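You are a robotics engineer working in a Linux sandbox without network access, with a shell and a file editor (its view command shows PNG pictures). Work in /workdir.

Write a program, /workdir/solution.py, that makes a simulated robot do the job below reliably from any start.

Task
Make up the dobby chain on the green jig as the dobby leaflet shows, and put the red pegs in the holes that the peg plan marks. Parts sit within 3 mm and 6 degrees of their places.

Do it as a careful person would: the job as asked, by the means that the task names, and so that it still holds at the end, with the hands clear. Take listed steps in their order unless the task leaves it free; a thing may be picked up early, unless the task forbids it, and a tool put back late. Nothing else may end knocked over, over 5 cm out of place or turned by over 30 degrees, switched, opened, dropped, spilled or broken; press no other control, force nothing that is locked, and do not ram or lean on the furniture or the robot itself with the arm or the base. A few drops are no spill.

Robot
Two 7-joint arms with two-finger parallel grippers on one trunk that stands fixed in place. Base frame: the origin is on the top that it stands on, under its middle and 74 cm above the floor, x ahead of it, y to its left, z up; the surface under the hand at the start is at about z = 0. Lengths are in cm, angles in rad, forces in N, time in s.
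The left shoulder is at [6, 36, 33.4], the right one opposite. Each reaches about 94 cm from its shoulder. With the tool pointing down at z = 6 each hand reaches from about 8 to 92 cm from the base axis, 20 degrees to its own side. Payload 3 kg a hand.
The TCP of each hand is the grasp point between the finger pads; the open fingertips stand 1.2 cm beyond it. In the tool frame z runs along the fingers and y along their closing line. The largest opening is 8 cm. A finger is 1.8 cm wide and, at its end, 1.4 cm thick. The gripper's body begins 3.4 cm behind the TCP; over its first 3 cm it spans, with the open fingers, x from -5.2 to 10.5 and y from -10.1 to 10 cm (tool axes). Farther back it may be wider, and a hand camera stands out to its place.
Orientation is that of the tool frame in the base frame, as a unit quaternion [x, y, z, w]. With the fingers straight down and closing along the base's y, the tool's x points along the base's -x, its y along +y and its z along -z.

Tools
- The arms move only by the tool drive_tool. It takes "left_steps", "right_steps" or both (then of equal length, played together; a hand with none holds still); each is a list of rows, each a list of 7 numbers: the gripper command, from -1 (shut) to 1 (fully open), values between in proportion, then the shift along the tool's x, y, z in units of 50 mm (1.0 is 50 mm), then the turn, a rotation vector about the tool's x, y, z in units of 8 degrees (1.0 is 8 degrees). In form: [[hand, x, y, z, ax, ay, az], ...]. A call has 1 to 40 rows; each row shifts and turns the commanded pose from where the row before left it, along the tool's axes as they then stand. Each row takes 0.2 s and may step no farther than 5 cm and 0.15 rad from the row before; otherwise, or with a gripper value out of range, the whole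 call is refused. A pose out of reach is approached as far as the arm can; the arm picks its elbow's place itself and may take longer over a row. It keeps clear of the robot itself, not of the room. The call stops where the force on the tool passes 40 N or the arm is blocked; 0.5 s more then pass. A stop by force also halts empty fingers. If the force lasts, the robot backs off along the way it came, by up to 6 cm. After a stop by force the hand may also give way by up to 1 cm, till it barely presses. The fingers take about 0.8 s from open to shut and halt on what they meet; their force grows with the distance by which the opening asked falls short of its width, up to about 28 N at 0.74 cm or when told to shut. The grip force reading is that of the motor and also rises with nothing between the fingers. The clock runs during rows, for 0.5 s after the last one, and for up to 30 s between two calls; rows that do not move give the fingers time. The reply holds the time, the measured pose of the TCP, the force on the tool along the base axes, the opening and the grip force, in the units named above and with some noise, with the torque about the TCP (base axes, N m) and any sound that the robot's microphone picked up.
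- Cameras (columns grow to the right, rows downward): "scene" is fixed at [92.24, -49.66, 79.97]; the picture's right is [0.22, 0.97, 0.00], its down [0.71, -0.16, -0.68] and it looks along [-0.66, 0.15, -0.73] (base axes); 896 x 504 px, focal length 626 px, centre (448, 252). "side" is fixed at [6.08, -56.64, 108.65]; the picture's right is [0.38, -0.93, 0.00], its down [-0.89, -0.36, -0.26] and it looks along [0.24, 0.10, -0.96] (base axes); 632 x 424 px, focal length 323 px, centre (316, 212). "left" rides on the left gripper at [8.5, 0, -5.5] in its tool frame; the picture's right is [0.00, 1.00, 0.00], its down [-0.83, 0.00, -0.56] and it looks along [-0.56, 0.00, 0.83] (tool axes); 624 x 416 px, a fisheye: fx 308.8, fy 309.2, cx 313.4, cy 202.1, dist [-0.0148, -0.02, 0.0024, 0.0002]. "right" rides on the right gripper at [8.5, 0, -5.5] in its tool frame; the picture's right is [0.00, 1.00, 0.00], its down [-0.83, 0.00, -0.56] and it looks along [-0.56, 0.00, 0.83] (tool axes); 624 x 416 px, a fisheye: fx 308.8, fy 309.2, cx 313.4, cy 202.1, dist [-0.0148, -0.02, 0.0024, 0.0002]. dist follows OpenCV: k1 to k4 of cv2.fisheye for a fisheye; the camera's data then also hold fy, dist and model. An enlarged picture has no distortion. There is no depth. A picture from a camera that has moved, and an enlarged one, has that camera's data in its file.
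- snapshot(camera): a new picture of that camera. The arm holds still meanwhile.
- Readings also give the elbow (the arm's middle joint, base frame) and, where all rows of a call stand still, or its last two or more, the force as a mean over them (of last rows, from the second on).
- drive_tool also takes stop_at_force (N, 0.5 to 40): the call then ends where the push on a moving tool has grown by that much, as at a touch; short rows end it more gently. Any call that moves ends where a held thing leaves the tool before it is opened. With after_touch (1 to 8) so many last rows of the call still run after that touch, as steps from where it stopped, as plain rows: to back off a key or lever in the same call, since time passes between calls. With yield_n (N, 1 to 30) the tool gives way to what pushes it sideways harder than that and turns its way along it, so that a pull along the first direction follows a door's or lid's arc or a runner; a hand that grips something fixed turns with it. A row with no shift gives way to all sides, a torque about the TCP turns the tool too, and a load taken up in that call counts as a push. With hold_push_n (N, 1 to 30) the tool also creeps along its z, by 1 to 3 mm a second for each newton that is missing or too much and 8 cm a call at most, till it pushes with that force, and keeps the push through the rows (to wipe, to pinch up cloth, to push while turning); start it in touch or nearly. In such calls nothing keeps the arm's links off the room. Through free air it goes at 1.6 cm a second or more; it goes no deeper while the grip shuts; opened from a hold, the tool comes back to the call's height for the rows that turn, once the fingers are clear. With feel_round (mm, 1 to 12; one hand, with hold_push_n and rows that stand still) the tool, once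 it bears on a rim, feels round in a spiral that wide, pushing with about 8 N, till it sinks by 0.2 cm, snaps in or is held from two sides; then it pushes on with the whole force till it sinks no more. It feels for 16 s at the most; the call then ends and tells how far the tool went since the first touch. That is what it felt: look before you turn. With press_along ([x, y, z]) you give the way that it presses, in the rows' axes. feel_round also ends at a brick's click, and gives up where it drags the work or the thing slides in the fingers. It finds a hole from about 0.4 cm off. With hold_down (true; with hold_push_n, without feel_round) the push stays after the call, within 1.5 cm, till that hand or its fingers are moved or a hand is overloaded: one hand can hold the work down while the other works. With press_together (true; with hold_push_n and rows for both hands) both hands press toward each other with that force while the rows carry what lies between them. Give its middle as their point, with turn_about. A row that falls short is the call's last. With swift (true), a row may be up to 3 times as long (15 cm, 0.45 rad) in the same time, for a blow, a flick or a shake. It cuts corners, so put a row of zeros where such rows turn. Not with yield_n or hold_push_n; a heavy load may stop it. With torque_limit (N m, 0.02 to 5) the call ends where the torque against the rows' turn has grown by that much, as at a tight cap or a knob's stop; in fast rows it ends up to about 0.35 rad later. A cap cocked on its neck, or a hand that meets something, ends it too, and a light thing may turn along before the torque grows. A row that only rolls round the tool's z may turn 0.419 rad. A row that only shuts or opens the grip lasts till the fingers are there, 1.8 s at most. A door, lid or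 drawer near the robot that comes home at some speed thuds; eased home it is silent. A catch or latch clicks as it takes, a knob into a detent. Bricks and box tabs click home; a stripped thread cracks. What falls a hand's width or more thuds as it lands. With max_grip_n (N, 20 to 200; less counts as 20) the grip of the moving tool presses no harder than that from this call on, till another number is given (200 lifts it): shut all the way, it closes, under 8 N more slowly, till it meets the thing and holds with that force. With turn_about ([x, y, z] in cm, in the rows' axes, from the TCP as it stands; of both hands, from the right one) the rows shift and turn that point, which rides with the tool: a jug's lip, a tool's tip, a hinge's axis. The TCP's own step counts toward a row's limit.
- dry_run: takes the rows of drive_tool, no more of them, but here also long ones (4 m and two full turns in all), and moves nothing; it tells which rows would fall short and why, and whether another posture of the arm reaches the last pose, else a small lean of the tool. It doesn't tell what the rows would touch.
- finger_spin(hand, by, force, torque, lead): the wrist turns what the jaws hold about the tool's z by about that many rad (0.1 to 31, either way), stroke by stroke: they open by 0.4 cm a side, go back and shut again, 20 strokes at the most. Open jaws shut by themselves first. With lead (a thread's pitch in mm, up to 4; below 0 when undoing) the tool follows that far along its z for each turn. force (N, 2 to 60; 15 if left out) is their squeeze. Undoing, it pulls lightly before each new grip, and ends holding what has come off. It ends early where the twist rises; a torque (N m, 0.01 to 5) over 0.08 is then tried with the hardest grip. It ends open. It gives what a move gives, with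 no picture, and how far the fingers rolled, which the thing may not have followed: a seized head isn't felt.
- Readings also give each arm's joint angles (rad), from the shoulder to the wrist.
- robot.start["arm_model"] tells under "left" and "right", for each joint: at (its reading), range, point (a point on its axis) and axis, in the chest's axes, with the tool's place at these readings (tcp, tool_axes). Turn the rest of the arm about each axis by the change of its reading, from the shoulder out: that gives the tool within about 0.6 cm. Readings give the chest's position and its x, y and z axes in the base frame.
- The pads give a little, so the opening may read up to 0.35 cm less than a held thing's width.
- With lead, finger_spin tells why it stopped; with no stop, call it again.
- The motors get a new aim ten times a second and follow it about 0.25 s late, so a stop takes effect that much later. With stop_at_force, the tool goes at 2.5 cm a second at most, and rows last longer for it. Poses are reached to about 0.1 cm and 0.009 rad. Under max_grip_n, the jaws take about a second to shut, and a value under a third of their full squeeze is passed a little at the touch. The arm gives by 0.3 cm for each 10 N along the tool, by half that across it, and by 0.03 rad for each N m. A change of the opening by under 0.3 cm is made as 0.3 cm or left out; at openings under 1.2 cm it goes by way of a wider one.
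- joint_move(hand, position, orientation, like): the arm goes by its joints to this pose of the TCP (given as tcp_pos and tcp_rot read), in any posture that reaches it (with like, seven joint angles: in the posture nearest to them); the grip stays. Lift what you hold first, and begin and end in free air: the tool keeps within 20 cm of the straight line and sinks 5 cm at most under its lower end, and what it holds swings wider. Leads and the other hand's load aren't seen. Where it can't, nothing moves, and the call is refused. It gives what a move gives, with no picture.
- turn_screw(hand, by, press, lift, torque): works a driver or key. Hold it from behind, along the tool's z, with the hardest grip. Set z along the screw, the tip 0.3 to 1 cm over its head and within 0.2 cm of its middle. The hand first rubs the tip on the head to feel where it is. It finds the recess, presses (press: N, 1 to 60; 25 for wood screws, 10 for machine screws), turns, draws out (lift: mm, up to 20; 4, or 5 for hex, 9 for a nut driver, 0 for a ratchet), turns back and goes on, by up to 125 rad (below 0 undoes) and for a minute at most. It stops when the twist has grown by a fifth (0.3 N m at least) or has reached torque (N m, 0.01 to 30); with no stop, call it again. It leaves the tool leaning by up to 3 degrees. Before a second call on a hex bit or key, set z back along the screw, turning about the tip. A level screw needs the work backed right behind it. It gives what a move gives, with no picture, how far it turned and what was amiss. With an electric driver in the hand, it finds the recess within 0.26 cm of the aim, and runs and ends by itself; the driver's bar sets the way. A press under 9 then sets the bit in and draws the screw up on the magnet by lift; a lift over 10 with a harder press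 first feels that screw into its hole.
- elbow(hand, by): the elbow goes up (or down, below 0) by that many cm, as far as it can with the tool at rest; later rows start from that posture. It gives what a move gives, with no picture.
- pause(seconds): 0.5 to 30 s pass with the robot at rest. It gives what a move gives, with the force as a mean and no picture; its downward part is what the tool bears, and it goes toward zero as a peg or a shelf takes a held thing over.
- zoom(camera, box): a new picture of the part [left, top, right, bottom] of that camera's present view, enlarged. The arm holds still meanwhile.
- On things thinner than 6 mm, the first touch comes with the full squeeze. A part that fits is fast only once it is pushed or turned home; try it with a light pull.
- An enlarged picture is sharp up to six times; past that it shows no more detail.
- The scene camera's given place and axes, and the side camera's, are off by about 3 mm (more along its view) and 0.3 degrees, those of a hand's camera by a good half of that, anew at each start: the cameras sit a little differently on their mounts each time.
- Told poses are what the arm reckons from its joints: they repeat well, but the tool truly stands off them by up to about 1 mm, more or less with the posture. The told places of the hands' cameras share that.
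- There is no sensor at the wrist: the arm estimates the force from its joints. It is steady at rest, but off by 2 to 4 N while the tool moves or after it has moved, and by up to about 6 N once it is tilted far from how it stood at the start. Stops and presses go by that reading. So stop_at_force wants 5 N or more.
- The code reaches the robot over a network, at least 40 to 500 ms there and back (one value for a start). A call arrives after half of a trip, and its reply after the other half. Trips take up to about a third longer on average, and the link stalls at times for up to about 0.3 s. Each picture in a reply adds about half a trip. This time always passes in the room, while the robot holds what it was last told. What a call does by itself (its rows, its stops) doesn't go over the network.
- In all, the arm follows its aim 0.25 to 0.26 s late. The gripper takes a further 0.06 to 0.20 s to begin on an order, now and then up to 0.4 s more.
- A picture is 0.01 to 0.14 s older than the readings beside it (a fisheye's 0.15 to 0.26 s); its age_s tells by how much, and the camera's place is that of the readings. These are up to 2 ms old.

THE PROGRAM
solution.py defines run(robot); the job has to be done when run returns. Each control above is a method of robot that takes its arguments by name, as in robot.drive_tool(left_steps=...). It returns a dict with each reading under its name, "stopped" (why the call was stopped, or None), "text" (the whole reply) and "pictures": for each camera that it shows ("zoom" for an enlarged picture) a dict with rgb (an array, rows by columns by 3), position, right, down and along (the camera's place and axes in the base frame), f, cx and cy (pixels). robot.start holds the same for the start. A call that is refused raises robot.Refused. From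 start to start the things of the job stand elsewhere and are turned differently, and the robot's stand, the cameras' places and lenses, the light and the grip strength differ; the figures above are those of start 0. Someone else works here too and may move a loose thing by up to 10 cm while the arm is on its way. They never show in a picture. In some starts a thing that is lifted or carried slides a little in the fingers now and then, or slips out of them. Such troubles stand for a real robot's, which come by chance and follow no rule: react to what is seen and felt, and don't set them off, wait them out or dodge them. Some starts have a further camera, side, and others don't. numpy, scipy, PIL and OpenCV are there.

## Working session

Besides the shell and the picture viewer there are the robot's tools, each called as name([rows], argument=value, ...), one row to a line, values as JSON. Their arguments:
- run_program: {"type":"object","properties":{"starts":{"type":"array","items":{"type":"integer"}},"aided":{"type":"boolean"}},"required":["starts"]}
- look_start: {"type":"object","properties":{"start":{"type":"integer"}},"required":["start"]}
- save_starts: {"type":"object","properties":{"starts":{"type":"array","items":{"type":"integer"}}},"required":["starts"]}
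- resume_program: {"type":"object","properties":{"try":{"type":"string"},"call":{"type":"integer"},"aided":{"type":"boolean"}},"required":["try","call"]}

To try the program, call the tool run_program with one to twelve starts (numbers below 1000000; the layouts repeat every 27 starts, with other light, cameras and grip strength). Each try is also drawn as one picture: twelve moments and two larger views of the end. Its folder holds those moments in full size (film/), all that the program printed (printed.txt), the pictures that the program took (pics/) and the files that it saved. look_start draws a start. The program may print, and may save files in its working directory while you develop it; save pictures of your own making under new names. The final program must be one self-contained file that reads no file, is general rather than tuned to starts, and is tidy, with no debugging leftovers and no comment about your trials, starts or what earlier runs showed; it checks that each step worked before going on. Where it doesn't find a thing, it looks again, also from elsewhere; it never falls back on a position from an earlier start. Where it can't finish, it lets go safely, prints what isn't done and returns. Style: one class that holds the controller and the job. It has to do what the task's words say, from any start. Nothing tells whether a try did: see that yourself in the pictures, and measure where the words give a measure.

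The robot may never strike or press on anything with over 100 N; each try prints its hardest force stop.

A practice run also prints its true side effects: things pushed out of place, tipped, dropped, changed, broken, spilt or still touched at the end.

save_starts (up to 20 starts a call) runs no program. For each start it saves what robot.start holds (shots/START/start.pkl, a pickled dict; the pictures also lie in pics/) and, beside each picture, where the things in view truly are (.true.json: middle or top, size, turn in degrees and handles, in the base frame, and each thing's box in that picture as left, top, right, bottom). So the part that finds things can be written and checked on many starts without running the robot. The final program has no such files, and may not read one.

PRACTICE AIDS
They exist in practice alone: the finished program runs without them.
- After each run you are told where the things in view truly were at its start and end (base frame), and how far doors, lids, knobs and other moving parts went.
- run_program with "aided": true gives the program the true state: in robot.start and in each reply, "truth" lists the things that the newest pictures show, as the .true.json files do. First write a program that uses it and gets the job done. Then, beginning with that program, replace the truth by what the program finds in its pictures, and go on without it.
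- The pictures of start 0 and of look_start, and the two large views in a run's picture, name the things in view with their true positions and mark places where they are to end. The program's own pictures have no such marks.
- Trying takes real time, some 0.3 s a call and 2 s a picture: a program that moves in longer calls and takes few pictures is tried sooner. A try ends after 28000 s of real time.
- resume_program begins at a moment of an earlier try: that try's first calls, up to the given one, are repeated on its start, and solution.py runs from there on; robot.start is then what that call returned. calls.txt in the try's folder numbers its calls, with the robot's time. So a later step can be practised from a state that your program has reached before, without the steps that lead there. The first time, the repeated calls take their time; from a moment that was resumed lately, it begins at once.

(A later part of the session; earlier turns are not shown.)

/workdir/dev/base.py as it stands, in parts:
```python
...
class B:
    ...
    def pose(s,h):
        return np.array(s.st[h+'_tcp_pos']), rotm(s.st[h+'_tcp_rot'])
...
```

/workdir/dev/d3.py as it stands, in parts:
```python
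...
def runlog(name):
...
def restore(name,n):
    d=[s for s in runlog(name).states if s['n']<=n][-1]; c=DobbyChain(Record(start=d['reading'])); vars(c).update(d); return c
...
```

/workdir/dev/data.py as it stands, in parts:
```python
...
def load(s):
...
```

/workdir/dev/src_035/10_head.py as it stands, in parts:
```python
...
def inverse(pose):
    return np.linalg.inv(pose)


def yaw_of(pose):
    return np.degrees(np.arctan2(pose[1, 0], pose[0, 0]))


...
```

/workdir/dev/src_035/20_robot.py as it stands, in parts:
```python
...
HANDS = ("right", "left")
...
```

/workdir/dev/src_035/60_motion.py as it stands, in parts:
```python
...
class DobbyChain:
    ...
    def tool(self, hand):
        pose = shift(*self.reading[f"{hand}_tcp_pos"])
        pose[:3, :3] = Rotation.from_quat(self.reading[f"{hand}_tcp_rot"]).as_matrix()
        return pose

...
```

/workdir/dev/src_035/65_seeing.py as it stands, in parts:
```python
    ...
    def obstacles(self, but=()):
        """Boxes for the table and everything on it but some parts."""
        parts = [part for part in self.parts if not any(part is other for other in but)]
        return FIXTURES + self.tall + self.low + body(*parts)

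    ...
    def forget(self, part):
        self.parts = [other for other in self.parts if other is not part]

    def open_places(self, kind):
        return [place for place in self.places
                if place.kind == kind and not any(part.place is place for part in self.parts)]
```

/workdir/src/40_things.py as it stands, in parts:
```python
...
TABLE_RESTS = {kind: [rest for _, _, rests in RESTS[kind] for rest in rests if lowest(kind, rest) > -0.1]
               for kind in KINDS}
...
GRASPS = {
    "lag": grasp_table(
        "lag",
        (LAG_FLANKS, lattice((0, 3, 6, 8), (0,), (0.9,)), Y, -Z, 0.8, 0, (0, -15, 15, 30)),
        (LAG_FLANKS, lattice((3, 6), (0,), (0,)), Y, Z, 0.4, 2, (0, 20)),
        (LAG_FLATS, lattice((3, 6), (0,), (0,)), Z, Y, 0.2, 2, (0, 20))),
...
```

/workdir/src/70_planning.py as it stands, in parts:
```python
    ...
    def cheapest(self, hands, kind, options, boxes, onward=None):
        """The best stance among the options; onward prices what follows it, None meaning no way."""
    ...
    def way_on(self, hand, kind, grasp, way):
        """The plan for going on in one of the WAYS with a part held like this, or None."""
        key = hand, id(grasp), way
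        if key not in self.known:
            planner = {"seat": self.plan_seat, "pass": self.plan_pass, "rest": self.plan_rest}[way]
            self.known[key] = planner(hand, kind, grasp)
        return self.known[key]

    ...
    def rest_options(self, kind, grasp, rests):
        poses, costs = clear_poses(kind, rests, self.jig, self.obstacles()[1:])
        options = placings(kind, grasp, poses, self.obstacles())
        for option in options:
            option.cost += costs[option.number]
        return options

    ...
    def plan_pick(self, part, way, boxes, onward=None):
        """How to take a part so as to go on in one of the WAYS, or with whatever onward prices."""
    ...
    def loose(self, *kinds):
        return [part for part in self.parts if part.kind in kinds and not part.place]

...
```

```bash
cd /workdir && cat src/80_job.py && cat src/55_handling.py | head -0
```

```text
    # ------------------------------------------------------------ handling a part

    def holds(self, hand):
        return self.load[hand] is not None and self.width(hand) > 0.5

    def must(self, hand, goal, step=2.5, **guard):
        if not self.line(hand, goal, step, **guard):
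            raise RuntimeError(f"the {hand} hand was stopped on its way")

    def approach(self, hand, over, step=2.5, **guard):
        """Go to a pose over the work and note the way back."""
        self.way_out[hand] = [self.tool(hand)]
        self.must(hand, over, step, **guard)
        self.way_out[hand].insert(0, over)

    def back_off(self, hand):
        """Leave the work along the way that the hand came."""
        while self.way_out[hand]:
            self.line(hand, self.way_out[hand].pop(0), 1.5)

    def grip(self, hand, kind, pose, width):
        """Shut the fingers on a part that is believed to be at this pose."""
        self.set_fingers(hand, 0.0)
        if not -0.25 < self.width(hand) - width < 0.35:
            found = self.width(hand)
            self.set_fingers(hand, min(max(found, width) + 0.6, 8.0))
            raise RuntimeError(f"the {hand} hand closed on {found:.1f} cm instead of a {kind}")
        self.load[hand] = Record(kind=kind, pose=inverse(pose) @ self.tool(hand), width=width, penalty=0.0)

    def release(self, hand, slack):
        self.set_fingers(hand, min(self.width(hand) + slack, 8.0))
        self.load[hand] = None

    def held(self, hand):
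        return self.tool(hand) @ inverse(self.load[hand].pose)

    def gauge(self, hand, view=None):
        """Check that the part is still held, and measure in a picture how it sits in the fingers."""
        load = self.load[hand]
        if view is None:
            view = self.picture(hand, *(() if load.kind == "lag" else (self.held(hand)[:3, 3], 3.5)))
        if not self.holds(hand):
            raise RuntimeError(f"a {load.kind} slipped out of the {hand} hand")
        found = held_part(view, self.tool(hand), load)
        if found is not None:
            load.pose = inverse(found) @ self.tool(hand)

    def pick(self, part, stance):
        hand, kind = stance.hand, part.kind
        self.travel(hand, stance.posture)
        self.open_wide(hand)
        view = self.picture(hand, *(() if kind == "lag" else (part.pose[:3, 3], 5)))
        found = match([view], kind, part.pose, (0.4, 0.4, 0, 0, 0, 5), (0.8, 0.3, 0.15), self.obstacles(but=[part])[1:])
        if found.quality < (0.17 if kind == "link" else 0.3):
            raise RuntimeError(f"a {kind} is no longer where it was seen")
        moved_by = found.pose @ inverse(part.pose)
        tool, over = moved_by @ stance.tool, moved_by @ stance.over
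        self.set_fingers(hand, stance.opening + stance.gap)
        self.approach(hand, over)
        self.must(hand, tool, 0.4, stop_at_force=8)
        self.grip(hand, kind, tool @ stance.skew @ inverse(tool) @ found.pose, stance.grasp.width)
        self.forget(part)
        self.back_off(hand)
        self.gauge(hand)

    def push(self, part, stance):
        """Draw a part along with a fingertip or the held lag, pressing lightly where that has come down on it."""
        hand = stance.hand
        self.setbacks.insert(0, (hand, stance.tool))
        self.travel(hand, stance.posture)
        if self.load[hand]:
            self.gauge(hand)
        else:
            self.open_wide(hand)
        self.approach(hand, stance.over, 1.5, stop_at_force=10)
        self.line(hand, stance.tool, 0.2, stop_at_force=6)
        start = shift(z=-0.12 * bool(self.reading["stopped"])) @ self.tool(hand)
        self.line(hand, start)
        self.line(hand, shift(*stance.draw) @ start, 0.4, stop_at_force=12)
        self.way_out[hand][0] = shift(z=3.8) @ self.tool(hand)
        self.back_off(hand)
        part.pose, part.certain = shift(*0.6 * stance.draw) @ part.pose, False
        if self.load[hand]:
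            self.rest(hand)
        self.inspect(part, 2 + 0.55 * np.linalg.norm(stance.draw))

    def hand_over(self, giver, meeting):
        taker, load = OTHER[giver], self.load[giver]
        self.travel(giver, meeting.offer)
        planned = self.held(giver)
        self.gauge(giver)
        way, spin = difference(planned, self.held(giver))
        if np.linalg.norm(way) > 0.5 or np.linalg.norm(spin) > 0.2:
            return giver
        self.set_fingers(taker, meeting.grasp.width + 1.2)
        self.travel(taker, meeting.wait, alone=False)
        tool = self.held(giver) @ meeting.grasp.pose
        self.way_out[taker] = [tool @ shift(z=-STAND_OFF)]
        self.must(taker, tool @ shift(z=-3))
        self.must(taker, tool, 0.4, stop_at_force=8)
        self.grip(taker, load.kind, self.held(giver), meeting.grasp.width)
        self.way_out[taker], self.way_out[giver] = [], [self.tool(giver) @ shift(z=-STAND_OFF)]
        self.release(giver, 1.0)
        self.back_off(giver)
        self.travel(giver, PARKED, alone=False)
        self.gauge(taker)
        return taker

    def sight(self, hand, place, target):
        """Where the held part has to end, from one picture of it and of its place.

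        The target stands as it is where the picture shows too little of the holes.
        """
        kind = place.kind
        view = self.picture(hand, *(() if kind == "lag" else ((self.held(hand) + target)[:3, 3] / 2, 5.5)))
        self.gauge(hand, view)
        boxes = body(*[part for part in self.parts if part.kind != "lag"]) + moved(self.held(hand), BODIES[kind])
        planned, seen = [], []
        for slot, spot in place.holes:
            lag = fit([view], slot, LAG_TOP, (0.2, 0.2, 0.1, 0, 0, 0.4), (0.5, 0.2, 0.08), boxes)
            if lag.count > 40 and lag.quality < 0.2:
                raise RuntimeError("a lag is not to be seen in its slot")
            if lag.count > 20 and lag.quality > 0.35:
                planned.append(carry(slot, [spot])[0])
                seen.append(carry(lag.pose, [spot])[0])
        if seen:
            yaw = np.arcsin(np.cross(unit(planned[-1] - planned[0]), unit(seen[-1] - seen[0]))[2])
            target = shift(*np.mean(seen, 0) - np.mean(planned, 0)) @ place.pose @ turn("z", np.degrees(yaw))
        return aligned(kind, target, self.held(hand))

    def insert(self, hand, stance):
        place, load = stance.place, self.load[hand]
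        kind, depth = place.kind, SEAT_DEPTH[place.kind]
        self.travel(hand, stance.posture)
        target = self.sight(hand, place, place.pose)
        way, spin = difference(stance.tool, target @ load.pose)
        if np.linalg.norm(way) > 0.8 or np.linalg.norm(spin) > 0.2:
            return False
        self.approach(hand, shift(z=3.8) @ target @ load.pose)
        for _ in range(3):
            self.must(hand, shift(z=depth + 0.6) @ target @ load.pose, 0.5, stop_at_force=10)
            target = self.sight(hand, place, target)
            self.line(hand, shift(z=depth + 0.2) @ target @ load.pose, 0.2, stop_at_force=8)
            self.line(hand, shift(z=-0.3) @ target @ load.pose, 0.2, stop_at_force=8)
            if self.held(hand)[2, 3] - target[2, 3] > 0.4 * depth:
                self.call("drive_tool", **{f"{hand}_steps": [[-1, 0, 0, 0, 0, 0, 0]] * 4}, hold_push_n=8, feel_round=4,
                          press_along=(-self.tool(hand)[2, :3]).tolist())
            if self.held(hand)[2, 3] - target[2, 3] < 0.4 * depth:
                break
        else:
            raise RuntimeError(f"a {kind} would not go into its place")
        self.way_out[hand][0] = shift(z=3.8) @ self.tool(hand)
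        self.release(hand, 0.4 if kind == "lag" else 0.55)
        self.back_off(hand)
        self.set_fingers(hand, 8.0)
        view = self.picture(hand, *(() if kind == "lag" else (target[:3, 3], 4)))
        found = match([view], kind, target, (0.15, 0.15, 0.15, 0, 0, 1), (0.6, 0.25, 0.12), self.obstacles()[1:])
        sure = found.quality > 0.32 and sits_in(place, found.pose)
        part = Record(kind=kind, pose=place.pose, place=place if sure else None, certain=sure)
        self.parts.append(part)
        if not sure:
            self.inspect(part, 3.0)
        if not part.place:
            raise RuntimeError(f"a {kind} does not sit in its place")
        return True

    def rest(self, hand):
        """Lay the held part on a clear spot of the table and look how it has come to lie."""
        load, stance = self.load[hand], self.choose_rest(hand)
        tips = carry(stance.tool, finger_balls(stance.opening)[:, :3])[:, 2].min()
        self.travel(hand, stance.posture)
        self.approach(hand, stance.over, 1.0, stop_at_force=10)
        self.line(hand, shift(z=max(-0.15, 0.15 - tips)) @ stance.tool, 0.25, stop_at_force=6)
        pose = settled(load.kind, self.held(hand), self.supports())
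        part = Record(kind=load.kind, pose=pose, place=None, certain=False)
        self.release(hand, 1.0)
        self.back_off(hand)
        self.parts.append(part)
        self.inspect(part, 3.0)

    def deliver(self, hand):
        """Seat the held part, by way of the other hand where its grasp won't do, or rest it for a new grasp."""
        for _ in range(5):
            load, self.known = self.load[hand], {}
            seat = self.way_on(hand, load.kind, load, "seat")
            meeting = None if seat else self.way_on(hand, load.kind, load, "pass")
            if meeting:
                hand = self.hand_over(hand, meeting)
            elif not seat:
                break
            elif self.insert(hand, seat):
                return
        self.rest(hand)

    # ------------------------------------------------------------ the job

    def clear_hands(self):
        """Come away from the work and put down whatever the hands hold."""
        for hand in HANDS:
            if self.load[hand] and not self.holds(hand):
                self.release(hand, 1.2)
            self.back_off(hand)
        for hand in HANDS:
            if self.load[hand]:
                self.rest(hand)

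    def let_go(self, hand):
        """The last resort: lower a held part as far as the hand and arm stay clear, and open."""
        start, posture = self.tool(hand), self.posture(hand)
        for tool in between(start, shift(z=-lowest(self.load[hand].kind, self.held(hand))) @ start, 30):
            posture = follow(hand, posture, tool)
            if not (clearance(tool, hand_balls(self.width(hand) + 1), self.obstacles()) > 0
                    and np.isfinite(posture).all() and self.room(hand, posture, PALM_BALLS, close=True) > 0):
                break
            self.way_out[hand] = [tool, start]
        if self.way_out[hand]:
            self.line(hand, self.way_out[hand].pop(0), 0.3, stop_at_force=6)
        self.release(hand, 1.0)

    def prepare(self):
        for hand in HANDS:
            tool = self.tool(hand)
            if tool[0, 3] > 30 and tool[2, 3] < 38 and not self.cast:
                self.line(hand, shift(-4, 0, 42 - tool[2, 3]) @ tool, 4)
        for hand in reversed(HANDS):
            if hand not in self.cast:
                self.calibrate(hand)
        self.jig = self.locate_jig()

    def move(self, part, stance, finish):
        """Pick a part and finish with it; a grasp that comes to grief is shunned from then on."""
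        self.setbacks.append((stance.hand, stance.tool))
        part.certain = False
        self.pick(part, stance)
        finish(stance.hand)
        self.setbacks.pop()

    def set_aside(self, part):
        """Move a part to a clear spot of the table; tells whether it could be taken hold of."""
        self.known = {}
        stance = self.plan_pick(part, "rest", self.obstacles(but=[part]))
        if stance:
            self.move(part, stance, self.rest)
        return stance is not None

    def nudge(self, part, on_top):
        """Draw a part out with a fingertip; tells whether there was a way to."""
        if on_top and part.kind == "link" and part.pose[2, 2] < -0.5:
            return False
        boxes = self.obstacles(but=[part])
        stance = self.cheapest(HANDS, part.kind, nudge_options(part.kind, part.pose, boxes, on_top), boxes)
        if stance:
            self.push(part, stance)
        return stance is not None

    def take_out(self, part, within):
        """Take a lag near a part out of the chain again; tells whether that was done."""
        stack = self.lightest_stack(part, within)
        return bool(stack) and all(self.set_aside(other) for other in stack)

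    def rake(self, part):
        """Sweep a part out with the end of a lag, if need be one from the chain; tells whether that was done."""
        def onward(hand, grasp):
            return self.plan_rake(hand, grasp, part, strokes)

        def sweep_out(hand):
            stance = onward(hand, self.load[hand])
            if not stance:
                raise RuntimeError("the lag is held in a way that won't do for raking")
            self.push(part, stance)

        small = [other for other in self.loose("link", "peg") if other is not part]
        strokes = rake_strokes(part.kind, part.pose, self.obstacles(but=self.loose(*KINDS)),
                               body(*small))
        if part.kind == "lag" or not strokes or not any(onward(*pair) for pair in product(HANDS, RAKE_GRASPS)):
            return False
        if not self.loose("lag"):
            self.take_out(part, np.inf)
        for lag in self.loose("lag"):
            stance = self.plan_pick(lag, "rest", self.obstacles(but=[lag]), onward)
            if stance:
                self.move(lag, stance, sweep_out)
                return True
        return False

    def loosen(self, part):
        """Clear the ground round a part that is hard to reach and try one remedy; tells whether there was one.

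        A remedy that has brought no gain at this spot lets the others go first.
        """
        def times_in_vain(name):
            return sum(tried == name and np.linalg.norm((pose - part.pose)[:2, 3]) < 3 for tried, pose in self.in_vain)

        remedies = {"push": lambda: self.nudge(part, False), "drag": lambda: self.nudge(part, True),
                    "rake": lambda: self.rake(part), "make room": lambda: self.take_out(part, 2)}
        for other in self.loose("link", "peg"):
            if other is not part and clearance(other.pose, PART_BALLS[other.kind], body(part)) < 3.5:
                self.set_aside(other)
        for name in sorted(remedies, key=times_in_vain):
            before = self.leeway_of(part)
            self.in_vain.append((name, part.pose))
            if remedies[name]():
                if not any(other is part for other in self.parts):
                    raise RuntimeError(f"a {part.kind} got out of sight")
                if self.leeway_of(part) > before + 0.2:
                    self.in_vain.pop()
                return True
        return False

    def dislodge(self, part, needed=lambda part: True):
        """Set a part aside, loosening it first for as long as that is needed; tells whether that worked."""
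        for _ in range(9):
            if not needed(part) or self.set_aside(part):
                return True
            if not self.loosen(part):
                break
        return False

    def make_chain(self):
        """Fill the open places in the leaflet's order: lags, links, pegs."""
        for part in self.loose(*KINDS):
            if part.certain and self.failures(part) % 3 == 2:
                self.setbacks.append((None, part.pose))
                self.loosen(part)
            if part.certain:
                self.dislodge(part, self.stranded)
        for _ in range(2 * sum(self.missing().values()) + 2):
            if not self.missing():
                break
            kind = next(iter(self.missing()))
            if not self.loose(kind):
                raise RuntimeError(f"no loose {kind} is to be seen")
            plan = self.next_pick(kind)
            if plan:
                self.move(*plan, self.deliver)
            elif not any(self.dislodge(part) for part in self.loose(kind)):
                raise RuntimeError(f"no way was found to take hold of a {kind}")

    def missing(self):
        return {kind: len(self.open_places(kind)) for kind in KINDS if self.open_places(kind)}

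    def work(self):
        """Survey and build in turns, till a survey finds the chain complete or nothing helps."""
        troubles = RuntimeError, ValueError, self.robot.Refused
        fewest, patience = np.inf, 0
        while patience < 8:
            patience += 1
            try:
                self.clear_hands()
                if self.jig is None:
                    self.prepare()
                self.survey(8 if self.places and len(self.parts) < len(self.places) else 0)
                if not self.missing():
                    break
                if sum(self.missing().values()) < fewest:
                    fewest, patience = sum(self.missing().values()), 0
                self.make_chain()
            except troubles as trouble:
                print(f"Setback: {trouble}.")
        for last in (False, True):
            try:
                for hand in HANDS:
                    if last and self.load[hand]:
                        self.let_go(hand)
                self.clear_hands()
                for hand in (self.active, OTHER[self.active]):
                    self.travel(hand, PARKED, alone=False)
                break
            except troubles as trouble:
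                print(f"Setback while parking: {trouble}.")
        if not self.places:
            print("Not done: the chain was not begun.")
        elif self.missing():
            print("Not done, still to be placed:", ", ".join(f"{n} {kind}(s)" for kind, n in self.missing().items()))
        else:
            print("The chain is made up and pegged.")


def run(robot):
    DobbyChain(robot).work()
```

```bash
cd /workdir && cat src/55_handling.py; cat dev/d3.py
```

```text
# ---------------------------------------------------------------- holding parts

SLACK = 0.3
HOVER_HEIGHT = 8.6
STAND_OFF = 11.0
DRAW = 4.0
# How far a held part keeps from the axis of an arm's foot.
FOOT_RADIUS = 10.2
# How a lag that serves as a rake is tilted, in degrees, and how far its end reaches past the part's middle.
RAKE_ENDS = ((0, 3), (0, 1.8), (0, 0.9), (6, 2.4), (6, 1.3), (12, 1.3), (12, 0.7), (22, 0.6))
RAKE_GRASPS = [grasp for grasp in GRASPS["lag"] if grasp.pose[2, 2] < -0.9 and abs(grasp.pose[0, 3]) > 5]
# What may follow a pick, the best first: seat the part, pass it to the other hand, or rest it on the table.
WAYS = ("seat", "pass", "rest")
# The most that the hand departs from a listed grasp: a shift to the side, a lift, and roll, twist and pitch.
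WRIGGLES = {"seat": (0.3, 0.4, 13, 6, 3), "pass": (0.3, 0.4, 13, 6, 3), "rest": (0.65, 0.4, 15, 25, 7)}


def laden(kind, grasp):
    """The hand with a part in it, as balls in the tool frame."""
    balls = PART_BALLS[kind]
    return np.vstack([COARSE_HAND, np.c_[carry(inverse(grasp.pose), balls[:, :3]), balls[:, 3]]])


def spare_room(tools, opening, boxes):
    """For each tool pose, the least of the margins to the boxes, to the columns and to too flat a slant."""
    return np.min([clearance(tools, hand_balls(opening), boxes), column_clearance(tools, opening + 1),
                   -5 * (0.5 + tools[:, 2, 2])], 0)


def gaps_and_costs(tools, opening, boxes):
    """For each tool pose, the room at the sides of the hand and a cost."""
    gaps = np.minimum(clearance(shift(z=0.7) @ tools, hand_balls(opening), boxes), 1.0)
    return gaps, 8 * np.maximum(0.7 - gaps, 0) ** 2 + 1.5 * (1 + tools[:, 2, 2])


def placings(kind, grasp, poses, boxes):
    """Options for bringing a held part into one of these poses, each with the number of its pose."""
    tools, opening = (poses[:, None] @ SPINS[kind] @ grasp.pose).reshape(-1, 4, 4), grasp.width + SLACK
    numbers = np.flatnonzero(tools[:, 2, 2] < -0.5)
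    numbers = numbers[spare_room(shift(z=0.3) @ tools[numbers], opening, boxes) > 0]
    return [Record(tool=tools[n], number=n // len(SPINS[kind]), grasp=grasp, opening=opening, draw=np.zeros(3),
                   gap=gap, cost=cost)
            for n, gap, cost in zip(numbers, *gaps_and_costs(tools[numbers], opening, boxes))]


def wriggled(grasp, wriggles):
    """The tool poses in the part's frame that these wriggles make of a grasp."""
    poses = np.tile(np.eye(4), (len(wriggles), 1, 1))
    poses[:, 0, 3], poses[:, 2, 3] = wriggles[:, 0], -wriggles[:, 1]
    poses[:, :3, :3] = Rotation.from_euler("XZY", wriggles[:, 2:] + (0, 0, grasp.pitch), degrees=True).as_matrix()
    return grasp.pads @ poses @ PADS_TO_TOOL


def purchase(grasp, tools):
    """For tool poses in a part's frame: how far inside both pads its faces come, and the opening needed."""
    x, y, z = np.moveaxis(carry(inverse(tools), grasp.faces), -1, 0)
    inside = np.minimum(0.9 - np.abs(x), FINGER_TIP - z)
    depth = np.minimum(np.where(y > 0, inside, -1).max(1), np.where(y < 0, inside, -1).max(1))
    return depth, 2 * np.abs(y * (np.abs(x) < 1.2)).max(1) + SLACK


def takings(kind, grasp, pose, boxes, most):
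    """Options for taking a part in a grasp, each with the best wriggle within these limits.

    skew tells how a narrow part or a lag that the hand meets askew rights itself between the pads.
    """
    most = np.multiply(most, (1, 1, 1, 0 if kind == "lag" else 0.6 if grasp.width > 3 else 1, 1))
    spun = pose @ SPINS[kind]
    spun = spun[(spun @ grasp.pose)[:, 2, 2] < -0.4]
    spun = spun[spare_room(spun @ grasp.pose, grasp.width + SLACK, boxes) > -1.3 * most.any()]
    random, options = np.random.default_rng(0), []
    usual = min(purchase(grasp, grasp.pose[None])[0][0], 0.55)
    for part in spun:
        wriggle = np.zeros(5)
        for size in (1, 0.5, 0.3, 0.15) if most.any() else (0,):
            steps = np.vstack([np.zeros(5), size * most * random.uniform(-1, 1, (30 if size else 0, 5))])
            wriggles = np.clip(wriggle + steps, most * (-1, 0, -1, -1, -1), most)
            relative = wriggled(grasp, wriggles)
            depths, openings = purchase(grasp, relative)
            spare = np.minimum(spare_room(part @ relative, openings, boxes), depths - 0.2)
            gaps, costs = gaps_and_costs(part @ relative, openings, boxes)
            costs += np.abs(wriggles) @ (2, 2, 0.2, 0.12, 0.02) + 10 * np.maximum(usual - depths, 0)
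            n = np.argmin(costs + (spare < 0) * (20 - 100 * spare))
            wriggle = wriggles[n]
        if spare[n] >= 0:
            flush = wriggled(grasp, wriggle[None] * (1, 1, grasp.width > 3, grasp.width > 3, 1))[0]
            options.append(Record(tool=part @ relative[n], grasp=grasp, skew=inverse(flush) @ relative[n],
                                  opening=openings[n], draw=np.zeros(3), gap=gaps[n], cost=costs[n]))
    return options


def clear_poses(kind, rests, jig, boxes):
    """Some poses for a part on clear spots of the table, spread out but near where both arms reach, and their costs."""
    spots = carry(jig, lattice(range(-20, 15, 2), range(-48, 37, 2), (0,)))
    spots = spots[box_distance(spots + Z, boxes) > 2.5]
    poses, costs = [], []
    for rest, yaw in product(rests, (0, 90)):
        tried = np.tile(turn("z", yaw_of(jig) + yaw) @ rest, (len(spots), 1, 1))
        tried[:, :3, 3] += spots
        room = clearance(tried, PART_BALLS[kind], boxes)
        cost = 0.1 * np.linalg.norm(spots - (34, 0, 0), axis=1) + 3 * np.maximum(4 - room, 0)
        order = np.argsort(cost)
        firsts = np.sort(np.unique(spots[order] // 7, axis=0, return_index=True)[1])
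        best = [n for n in order[firsts[:7]] if room[n] > 1.5]
        poses, costs = poses + list(tried[best]), costs + list(cost[best])
    return np.reshape(poses, (-1, 4, 4)), costs


def from_column(points):
    """The level way to each point from the nearer of the arms' upright columns."""
    return points[..., :2] - ARM_BASE[:2, 3] * np.where(points[..., 1:2] > 0, (1, -1), 1)


def leeway(points, boxes):
    """How free a part at these points lies of the arms' columns and of what rises beside it."""
    column = np.linalg.norm(from_column(points), axis=-1)
    walls = [b for b in boxes if b.pose[2, 3] + np.abs(b.pose[2, :3]) @ b.half + b.rounding > points[0, 2]]
    return np.min([column - 12, points[:, 0] - REAR_EDGE - 3, 1.5 * box_distance(points, walls)], 0).clip(max=6)


def spots_on(kind, pose, guided):
    """Spots on a part from which a fingertip drags it along x, each with the part's slide and the length."""
    corners = MODELS[kind][0].corners
    size = np.ptp(corners, axis=0)
    spots = carry(pose, corners.mean(0) + np.outer((-0.3, 0, 0.3), size * (size == size.max())))
    spots[:, 2] = carry(pose, corners)[:, 2].max() - 0.3
    return [(spot, share * X, n * DRAW) for spot in spots for share, n in ((0.5, 1), (0.75, 2), (0.75, 3))
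            if guided or n == 1]


def spots_behind(kind, pose, guided):
    """Spots from which a fingertip pushes a part along x, each with the part's slide and the length."""
    along, across, _ = carry(pose, np.linspace(*PART_BALLS[kind][[0, -1], :3], 13)).T
    spots = []
    for side in np.linspace(across.min() - 1.2, across.max() + 1.2, 13):
        reach = (PART_BALLS[kind][0, 3] + 1.25) ** 2 - (across - side) ** 2
        backs = np.where(reach > 0, along - np.sqrt(np.abs(reach)), np.inf)
        spot = np.array([backs.min(), side, lowest(kind, pose) + 0.25])
        normal = unit(np.array([along[backs.argmin()] - spot[0], across[backs.argmin()] - side, 0]))
        spots.append((spot, normal[0] * unit(normal + X) / (1 + abs(side) / 2), DRAW))
        spots += [(spot, X * (1 - 0.2 * normal[1] ** 2), n * DRAW) for n in (2, 3) if guided and normal[0] > 0.9]
    return spots


def finger_strokes(kind, pose, boxes, on_top):
    """Strokes of a fingertip that bring a part more leeway; they are short unless a wall guides it."""
    walls = [b for b in boxes[1:] if b.half.max() > 5 and box_distance(pose[None, :3, 3], [b])[0] < 2.5]
    guided = {round(yaw_of(b.pose) + side) % 360 for b in walls for side in (0, 90, 180, 270)}
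    spots = spots_on if on_top else spots_behind
    for heading in {*range(0, 360, 20), *guided}:
        frame = shift(*pose[:2, 3], lowest(kind, pose)) @ turn("z", heading)
        for spot, slide, length in spots(kind, inverse(frame) @ pose, heading in guided):
            room = leeway(carry(frame, np.outer(np.linspace(0, length, 5), slide) + 0.4 * Z), boxes)
            if room[1:].min() > room[0] - 0.06 * (length - DRAW) and room[-1] > room[0] + 0.15:
                yield Record(point=carry(frame, [spot])[0], heading=heading, draw=length * frame[:3, 0],
                             cost=2 * (room[0] - room[-1]) + 0.6 * (length - DRAW))


def nudge_options(kind, pose, boxes, on_top):
    """Tool poses that set one fingertip of the open hand behind a part or on it, each with its draw."""
    attitudes, touches, options = [], [], []
    for yaw, pitch, side in product(range(0, 360, 10), (0, -14, -26, 15, 30, 44), (-4.7, 4.7)):
        for x in (0,) if not on_top else (-0.8 * np.sign(pitch),) if pitch else (-0.6, 0, 0.6):
            attitudes.append(turn("z", yaw) @ DOWN @ turn("y", pitch))
            touches.append((x, side, FINGER_TIP if on_top else 0.5))
    tips = spread(8.0, np.zeros((0, 4)), FINGER_BALLS[FINGER_BALLS[:, 2] == FINGER_TIP])
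    depths = carry(np.array(attitudes), tips[:, :3])[..., 2].min(1)
    for stroke in sorted(finger_strokes(kind, pose, boxes, on_top), key=lambda stroke: stroke.cost):
        tools, draw = turn("z", stroke.heading) @ attitudes, stroke.draw
        tools[:, :2, 3] = stroke.point[:2] - np.einsum("nij,nj->ni", tools[:, :2, :3], touches)
        tools[:, 2, 3] = stroke.point[2] - depths
        for balls, share in product((tips, hand_balls(8.0)), np.linspace(0, 1, round(np.linalg.norm(draw) / 2) + 1)):
            if len(tools):
                there = shift(*share * draw) @ tools
                others = boxes if share or on_top else boxes + moved(pose, BODIES[kind])
                tools = tools[(column_clearance(there, 8.0) > 0) & (clearance(there, balls, others) > 0.05)]
        for tool, cost in zip(tools, gaps_and_costs(tools, 8.0, boxes)[1]):
            options.append(Record(tool=tool, grasp=Record(pose=inverse(pose) @ tool, penalty=0.0), opening=8.0,
                                  draw=draw, cost=stroke.cost + cost - 0.5 * abs(unit(draw) @ tool[:3, 1])))
        if len(options) > 150:
            break
    return options


def rake_strokes(kind, pose, boxes, others):
    """Poses from which the end of a lag sweeps a part on the table to more leeway, with draws and costs.

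    The lag keeps clear of the boxes, and had better not sweep the others along.
    """
    spine, radius = carry(pose, PART_BALLS[kind][:, :3]), PART_BALLS[kind][0, 3]
    edges = balls_at(lattice(np.linspace(-10.8, 10.8, 19), (-1.3, 0, 1.3), (-0.9, 0.9)), 0.0)
    steps, strokes = np.arange(13), []
    for heading, slant in product(range(0, 360, 10), (0, -20, 20)):
        frame, face = (shift(*pose[:2, 3]) @ turn("z", yaw) for yaw in (heading, heading + slant))
        room = np.minimum(*(leeway(carry(way, np.outer(steps, X) + 0.4 * Z), boxes) for way in (frame, face)))
        gains = (room - room[0] - 0.15 * steps) * (np.minimum.accumulate(room) > room[0] - 0.3)
        lengths = {length for length in (gains.argmax(), gains[:7].argmax()) if gains[length] > 0.5}
        for length, side, (tilt, overlap) in product(lengths, (90, -90), RAKE_ENDS):
            draw = (length + 0.5) * frame[:3, 0]
            back = carry(inverse(face), spine)[:, 0].min() - radius - 0.5
            lag = (face @ shift(back - LAG_HALF[1], 0, 0.3) @ turn("z", side) @ shift(-overlap) @ turn("y", -tilt)
                   @ shift(*LAG_HALF * (1, 0, 1)))
            path = between(lag, shift(*draw) @ lag, 6)
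            if np.linalg.norm(from_column(carry(path, edges[:, :3])), axis=-1).min() < FOOT_RADIUS:
                continue
            spare = clearance(path, edges, others)
            if spare[0] > 0.3 and clearance(path, edges, boxes).min() > 0.25:
                cost = abs(slant) / 20 + tilt / 20 - overlap - 1.5 * gains[length] + 4 * (spare.min() < 0.3)
                strokes.append(Record(pose=lag, draw=draw, cost=cost))
    return sorted(strokes, key=lambda stroke: stroke.cost)[:300]


def reach_cost(hand, tool):
    """A guess at how hard a tool pose is for an arm."""
    outward = tool[:2, 3] - (MIRROR[hand] @ ARM_BASE)[:2, 3]
    wrist = np.linalg.norm(outward - 20 * tool[:2, 2])
    return 0.08 * (max(36 - wrist, 0) + max(wrist - 64, 0)) + 0.3 * (1 + unit(outward) @ tool[:2, 0])


def second_grasps(kind, held, grasp):
    """Tool poses in the part's frame at which another hand can take a held part in this grasp."""
    tools = SPINS[kind] @ grasp.pose
    tools = tools[tools[:, :3, 2] @ held.pose[:3, 2] < 0.6]
    if not len(tools):
        return tools
    relative = inverse(held.pose) @ tools
    balls = np.vstack([hand_balls(grasp.width + 1.2), finger_balls(grasp.width)])
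    boxes = hand_boxes(held.width + 1.0) + hand_boxes(held.width)[:4]
    gaps = np.min([clearance(path, balls, boxes) for back in (0, 2.5, 6)
                   for path in (relative @ shift(z=-back), shift(z=back) @ relative)], 0)
    return tools[[n for n in np.argsort(-gaps)[:2] if gaps[n] > 0.15]]


def meeting_poses(giver, held, taken, spots):
    """Poses of a part in the air for a hand-over, those that suit both arms best first."""
    poses = np.tile(np.eye(4), (600, 1, 1))
    poses[:, :3, :3] = Rotation.random(600, random_state=0).as_matrix()
    merit = 0
    for hand, grasp in ((giver, held), (OTHER[giver], taken)):
        tools = MIRROR[hand] @ poses @ grasp
        merit = merit + tools[:, :3, 2] @ (0.1, 0.8, -0.6) + 0.15 * tools[:, 2, 0]
    return [shift(*spot) @ poses[n] for first in (0, 8, 16) for spot in spots
            for n in np.argsort(-merit)[first:first + 8]]


exec(open('/workdir/dev/data.py').read())
exec(''.join(open(f).read() for f in sorted(glob.glob('/workdir/src/[6-8]*.py'))))
_C={}
def runlog(name):
    if name not in _C:
        f=open(f'/workdir/runs/{name}/views.pkl','rb'); L=Record(views={},fits=[],states=[])
        while True:
            try: k,d=pickle.load(f)
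            except Exception: break
            if k=='view': L.views[d['n']]=d
            elif k=='fit': L.fits.append(Record(**d))
            else: L.states.append(d)
        _C[name]=L
    return _C[name]
def view(name,n):
    v=Record(**runlog(name).views[n]); v.rgb=np.ascontiguousarray(cv2.imdecode(v.jpg,1)[...,::-1])
    v.smooth=cv2.GaussianBlur(v.rgb.astype(np.float32),(0,0),0.7); v.cast=np.r_[v.cast,5.3 if (name,v.hand)==('029_start25','right') else 4.6][:3]; v.maps=colour_maps(v.rgb,v.cast)
    v.blocks=hand_blocks(v.tool,v.width)
    return v
def restore(name,n):
    d=[s for s in runlog(name).states if s['n']<=n][-1]; c=DobbyChain(Record(start=d['reading'])); vars(c).update(d); return c
def draw(v,pose,model,im=None,col=(0,255,255),sc=1,boxes=()):
    if im is None: im=cv2.resize(v.rgb,None,fx=sc,fy=sc,interpolation=cv2.INTER_CUBIC)
    P,N,O=outline(v,pose,model,boxes)
    for a,b in (project(v,P)+.5)*sc-.5: cv2.circle(im,(int(round(a*8)),int(round(b*8))),8,col,-1,cv2.LINE_AA,3)
    return im
def model_of(n): return LAG_TOP if n=='top' else PADS if n=='pads' else MODELS[n]
def crop(im,c,r):
    im=cv2.copyMakeBorder(im,r,r,r,r,cv2.BORDER_CONSTANT); x,y=np.clip(np.round(c).astype(int),0,np.array(im.shape[1::-1])-2*r); return im[y:y+2*r,x:x+2*r]
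```

```bash
cd /workdir && cat > dev/p11.py <<'EOF'
exec(open('/workdir/dev/d3.py').read())
np.set_printoptions(precision=2,suppress=True,linewidth=200)
name,n,m=sys.argv[1].split(':'); c=restore(name,int(n)); v=runlog(name).views[int(m)]; hand=v['hand']; load=v['load']; c.load[hand]=load
P=v['tool']@inverse(load.pose); c.forget(min(c.loose(load.kind),key=lambda p:np.linalg.norm(p.pose[:2,3]-P[:2,3])))
kind=load.kind; boxes=c.obstacles(); c.known={}
print('jig',c.jig[:3,3],yaw_of(c.jig),'open',[p.pose[:3,3] for p in c.open_places(kind)])
for g in GRASPS[kind]:
    s=[h for h in HANDS if g.pose[2,2]<-0.5 and c.way_on(h,kind,g,'seat')]
    p=[h for h in HANDS if c.way_on(h,kind,g,'pass')]
    print(g.width,g.pitch,f'{g.penalty:.1f}',g.pose[:3,3],g.pose[:3,2],'seat',s,'pass',p)
options=c.rest_options(kind,load,TABLE_RESTS[kind]); print(len(options),len({o.number for o in options}))
for i in range(25):
    st=c.cheapest([hand],kind,options,boxes)
    if not st: break
    R=st.tool@inverse(load.pose)
    t=time.time()
    r=[c.plan_pick(Record(kind=kind,pose=R),w,boxes) for w in ('seat','pass')]
    print(i,R[:3,3],R[:3,2],[x and (x.hand,x.grasp.width,x.grasp.pitch,round(x.price,1)) for x in r],f'{time.time()-t:.1f}')
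    options=[o for o in options if o.number!=st.number]
EOF
python3 dev/p11.py 035_start2028:1284:1296; grep -n '!!' runs/035_start2028/dbg.txt | tail -20
```

```text
jig [28.42 12.01  0.  ] -0.007012978888157461 open [array([26.22, 13.41,  4.  ])]
1.2 0 0.0 [0.  0.  1.5] [ 0.  0. -1.] seat ['right', 'left'] pass []
1.2 15 0.2 [0.08 0.   1.69] [-0.26  0.   -0.97] seat ['right', 'left'] pass []
1.2 -20 0.4 [-0.1   0.    1.74] [ 0.34  0.   -0.94] seat ['right', 'left'] pass []
1.2 -30 0.9 [-0.15  0.    1.79] [ 0.5   0.   -0.87] seat ['right', 'left'] pass []
1.2 30 0.9 [0.15 0.   1.79] [-0.5   0.   -0.87] seat ['right', 'left'] pass []
1.2 0 1.5 [0.  0.  2.1] [ 0.  0. -1.] seat ['right', 'left'] pass []
1.2 42 1.7 [0.2  0.   1.79] [-0.67  0.   -0.74] seat ['right', 'left'] pass []
1.2 20 1.9 [0.1  0.   2.34] [-0.34  0.   -0.94] seat ['right', 'left'] pass []
1.2 38 1.9 [-1.04  0.    1.28] [ 0.79  0.   -0.62] seat [] pass []
1.2 38 1.9 [-1.04  0.    0.92] [0.79 0.   0.62] seat [] pass []
1.2 0 2.0 [-0.74  0.   -0.3 ] [1. 0. 0.] seat [] pass ['right', 'left']
1.2 0 2.0 [-0.74  0.   -0.3 ] [1. 0. 0.] seat [] pass ['right', 'left']
1.2 -15 2.2 [-0.93  0.   -0.38] [0.97 0.   0.26] seat [] pass ['right', 'left']
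1.2 -15 2.2 [-0.93  0.   -0.22] [ 0.97  0.   -0.26] seat [] pass []
1.2 49 2.3 [0.23 0.   1.77] [-0.75  0.   -0.66] seat ['right', 'left'] pass []
1.2 20 2.4 [-0.98  0.   -0.2 ] [ 0.94  0.   -0.34] seat [] pass ['right', 'left']
1.2 20 2.4 [-0.98  0.   -0.4 ] [0.94 0.   0.34] seat [] pass ['right', 'left']
1.2 46 2.6 [-1.02  0.    1.32] [ 0.69  0.   -0.72] seat ['right', 'left'] pass []
1.2 46 2.6 [-1.02  0.    0.88] [0.69 0.   0.72] seat [] pass []
1.2 54 2.8 [0.24 0.   1.73] [-0.81  0.   -0.59] seat ['right', 'left'] pass []
1.2 40 3.1 [0.19 0.   2.4 ] [-0.64  0.   -0.77] seat ['right', 'left'] pass []
1.2 54 3.3 [-0.97  0.    1.34] [ 0.59  0.   -0.81] seat ['right', 'left'] pass []
1.2 54 3.3 [-0.97  0.    0.86] [0.59 0.   0.81] seat [] pass []
3.6 0 3.5 [-0.74  0.    0.  ] [1. 0. 0.] seat [] pass []
3.6 0 3.5 [-0.74  0.    0.  ] [1. 0. 0.] seat [] pass []
1.2 40 3.6 [-1.04  0.   -0.11] [ 0.77  0.   -0.64] seat [] pass ['right', 'left']
1.2 40 3.6 [-1.04  0.   -0.49] [0.77 0.   0.64] seat [] pass ['right', 'left']
3.6 20 3.9 [-0.98 -0.1   0.  ] [0.94 0.34 0.  ] seat [] pass ['right', 'left']
3.6 20 3.9 [-0.98  0.1   0.  ] [ 0.94 -0.34  0.  ] seat [] pass ['right', 'left']
1.2 50 4.4 [-1.    0.   -0.07] [ 0.64  0.   -0.77] seat [] pass ['right', 'left']
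1.2 50 4.4 [-1.    0.   -0.53] [0.64 0.   0.77] seat [] pass ['right', 'left']
3.6 40 5.1 [-1.04 -0.19  0.  ] [0.77 0.64 0.  ] seat [] pass ['right', 'left']
3.6 40 5.1 [-1.04  0.19  0.  ] [ 0.77 -0.64  0.  ] seat [] pass ['right', 'left']
3.6 50 5.9 [-1.   -0.23  0.  ] [0.64 0.77 0.  ] seat [] pass ['right', 'left']
3.6 50 5.9 [-1.    0.23  0.  ] [ 0.64 -0.77  0.  ] seat [] pass ['right', 'left']
0.7 0 6.0 [-0.74  0.   -1.6 ] [1. 0. 0.] seat [] pass ['right', 'left']
0.7 0 6.0 [-0.74  0.   -1.6 ] [1. 0. 0.] seat [] pass ['right', 'left']
0.7 -15 6.2 [-0.93  0.   -1.68] [0.97 0.   0.26] seat [] pass ['right', 'left']
0.7 -15 6.2 [-0.93  0.   -1.52] [ 0.97  0.   -0.26] seat [] pass ['right', 'left']
0.7 -20 6.4 [-0.98  0.   -1.7 ] [0.94 0.   0.34] seat [] pass ['right', 'left']
0.7 -20 6.4 [-0.98  0.   -1.5 ] [ 0.94  0.   -0.34] seat [] pass ['right', 'left']
0.7 40 7.6 [-1.04  0.   -1.41] [ 0.77  0.   -0.64] seat [] pass ['right', 'left']
0.7 40 7.6 [-1.04  0.   -1.79] [0.77 0.   0.64] seat [] pass ['right', 'left']
50 22
0 [42.42  1.31  0.6 ] [0. 1. 0.] [None, ('left', np.float64(3.6), 20, np.float64(13.6))] 0.4
1 [42.42  7.31  0.6 ] [0. 1. 0.] [None, ('left', np.float64(3.6), 20, np.float64(13.5))] 0.4
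2 [42.42  0.71  0.6 ] [-0. -1.  0.] [None, ('left', np.float64(3.6), 20, np.float64(13.6))] 0.5
3 [42.42 13.31  0.6 ] [0. 1. 0.] [None, ('left', np.float64(3.6), 20, np.float64(13.5))] 0.4
4 [11.72 -7.99  0.6 ] [ 1. -0.  0.] [None, ('left', np.float64(1.2), 0, np.float64(6.6))] 1.0
5 [12.42 -1.29  0.6 ] [-0. -1.  0.] [None, ('left', np.float64(3.6), 20, np.float64(14.1))] 1.2
6 [42.42 14.71  0.6 ] [-0. -1.  0.] [None, ('left', np.float64(3.6), 20, np.float64(13.5))] 0.7
7 [12.42 -8.69  0.6 ] [0. 1. 0.] [None, ('left', np.float64(1.2), 0, np.float64(6.2))] 0.7
8 [12.42 -7.29  0.6 ] [-0. -1.  0.] [None, ('left', np.float64(1.2), 20, np.float64(6.9))] 3.0
9 [ 11.72 -15.99   0.6 ] [ 1. -0.  0.] [None, ('left', np.float64(1.2), 0, np.float64(5.9))] 2.0
10 [11.12 -7.99  0.6 ] [-1.  0.  0.] [None, ('left', np.float64(1.2), 0, np.float64(5.8))] 0.6
11 [12.42  7.31  0.6 ] [0. 1. 0.] [None, ('right', np.float64(3.6), 20, np.float64(14.3))] 1.7
12 [ 11.12 -15.99   0.6 ] [-1.  0.  0.] [None, ('left', np.float64(1.2), 0, np.float64(5.8))] 0.8
13 [12.42 -2.69  0.6 ] [0. 1. 0.] [None, ('left', np.float64(3.6), 20, np.float64(13.9))] 0.3
14 [33.72 30.01  0.6 ] [ 1. -0.  0.] [None, ('right', np.float64(1.2), -15, np.float64(7.8))] 7.0
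15 [11.12 14.01  0.6 ] [-1.  0.  0.] [None, ('right', np.float64(1.2), 0, np.float64(7.5))] 2.1
16 [9.72 8.01 0.6 ] [ 1. -0.  0.] [None, ('right', np.float64(1.2), 20, np.float64(7.6))] 2.7
17 [35.12 30.01  0.6 ] [-1.  0.  0.] [None, ('left', np.float64(1.2), 20, np.float64(7.4))] 1.2
18 [9.72 6.01 0.6 ] [ 1. -0.  0.] [None, ('right', np.float64(1.2), 20, np.float64(8.0))] 7.5
19 [12.42  8.71  0.6 ] [-0. -1.  0.] [None, ('right', np.float64(1.2), 20, np.float64(7.7))] 5.8
20 [ 9.72 14.01  0.6 ] [ 1. -0.  0.] [None, ('right', np.float64(1.2), 0, np.float64(7.2))] 1.9
21 [11.12  8.01  0.6 ] [-1.  0.  0.] [None, ('right', np.float64(1.2), 20, np.float64(7.5))] 0.3
75:[122] !! refused joint_move it found no way there; nothing moved [1.04 0.68 0.22 1.65 0.39 0.78 0.86] [1.02 0.76 0.23 1.53 0.38 0.86 0.91]
206:[215] !! gauge a lag slipped out of the left hand
207:[215] !! pick a lag slipped out of the left hand
399:[341] !! hand_over the right hand closed on 0.0 cm instead of a lag
945:[687] !! insert the left arm was stopped on its way
1424:[1054] !! insert the right arm was stopped on its way
```

```bash
cd /workdir && ls runs/035_start2028/ runs/035_start2028/film | head -30; sed -n 1,200p src/65_seeing.py | grep -n "def " ; grep -n "def obstacles" -A14 src/60_motion.py
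```

```text
runs/035_start2028/:
calls.txt
dbg.txt
film
film.png
pics
printed.txt
solution.py
views.pkl

runs/035_start2028/film:
00_0s.png
01_71s.png
02_181s.png
03_365s.png
04_594s.png
05_1022s.png
06_1258s.png
07_1716s.png
08_2151s.png
09_2933s.png
10_3427s.png
11_3943s.png
3:    def raw_picture(self, hand, point=None, radius=None):
17:    def develop(self, hand, view, tool):
26:    def picture(self, hand, point=None, radius=None):
30:    def face(self, point, distance, leans=(0, 15, 30), sides=range(0, 360, 45), hands=None):
44:    def views_of(self, *aims):
53:    def calibrate(self, hand):
70:    def locate_jig(self):
81:    def read_plan(self, plan):
92:    def obstacles(self, but=()):
97:    def supports(self):
102:    def blind_spot_views(self, views, xs, ys):
117:    def survey(self, margin):
142:    def take_stock(self, views, xs, ys):
164:    def inspect(self, part, stray=2.0):
194:    def forget(self, part):
197:    def open_places(self, kind):
```

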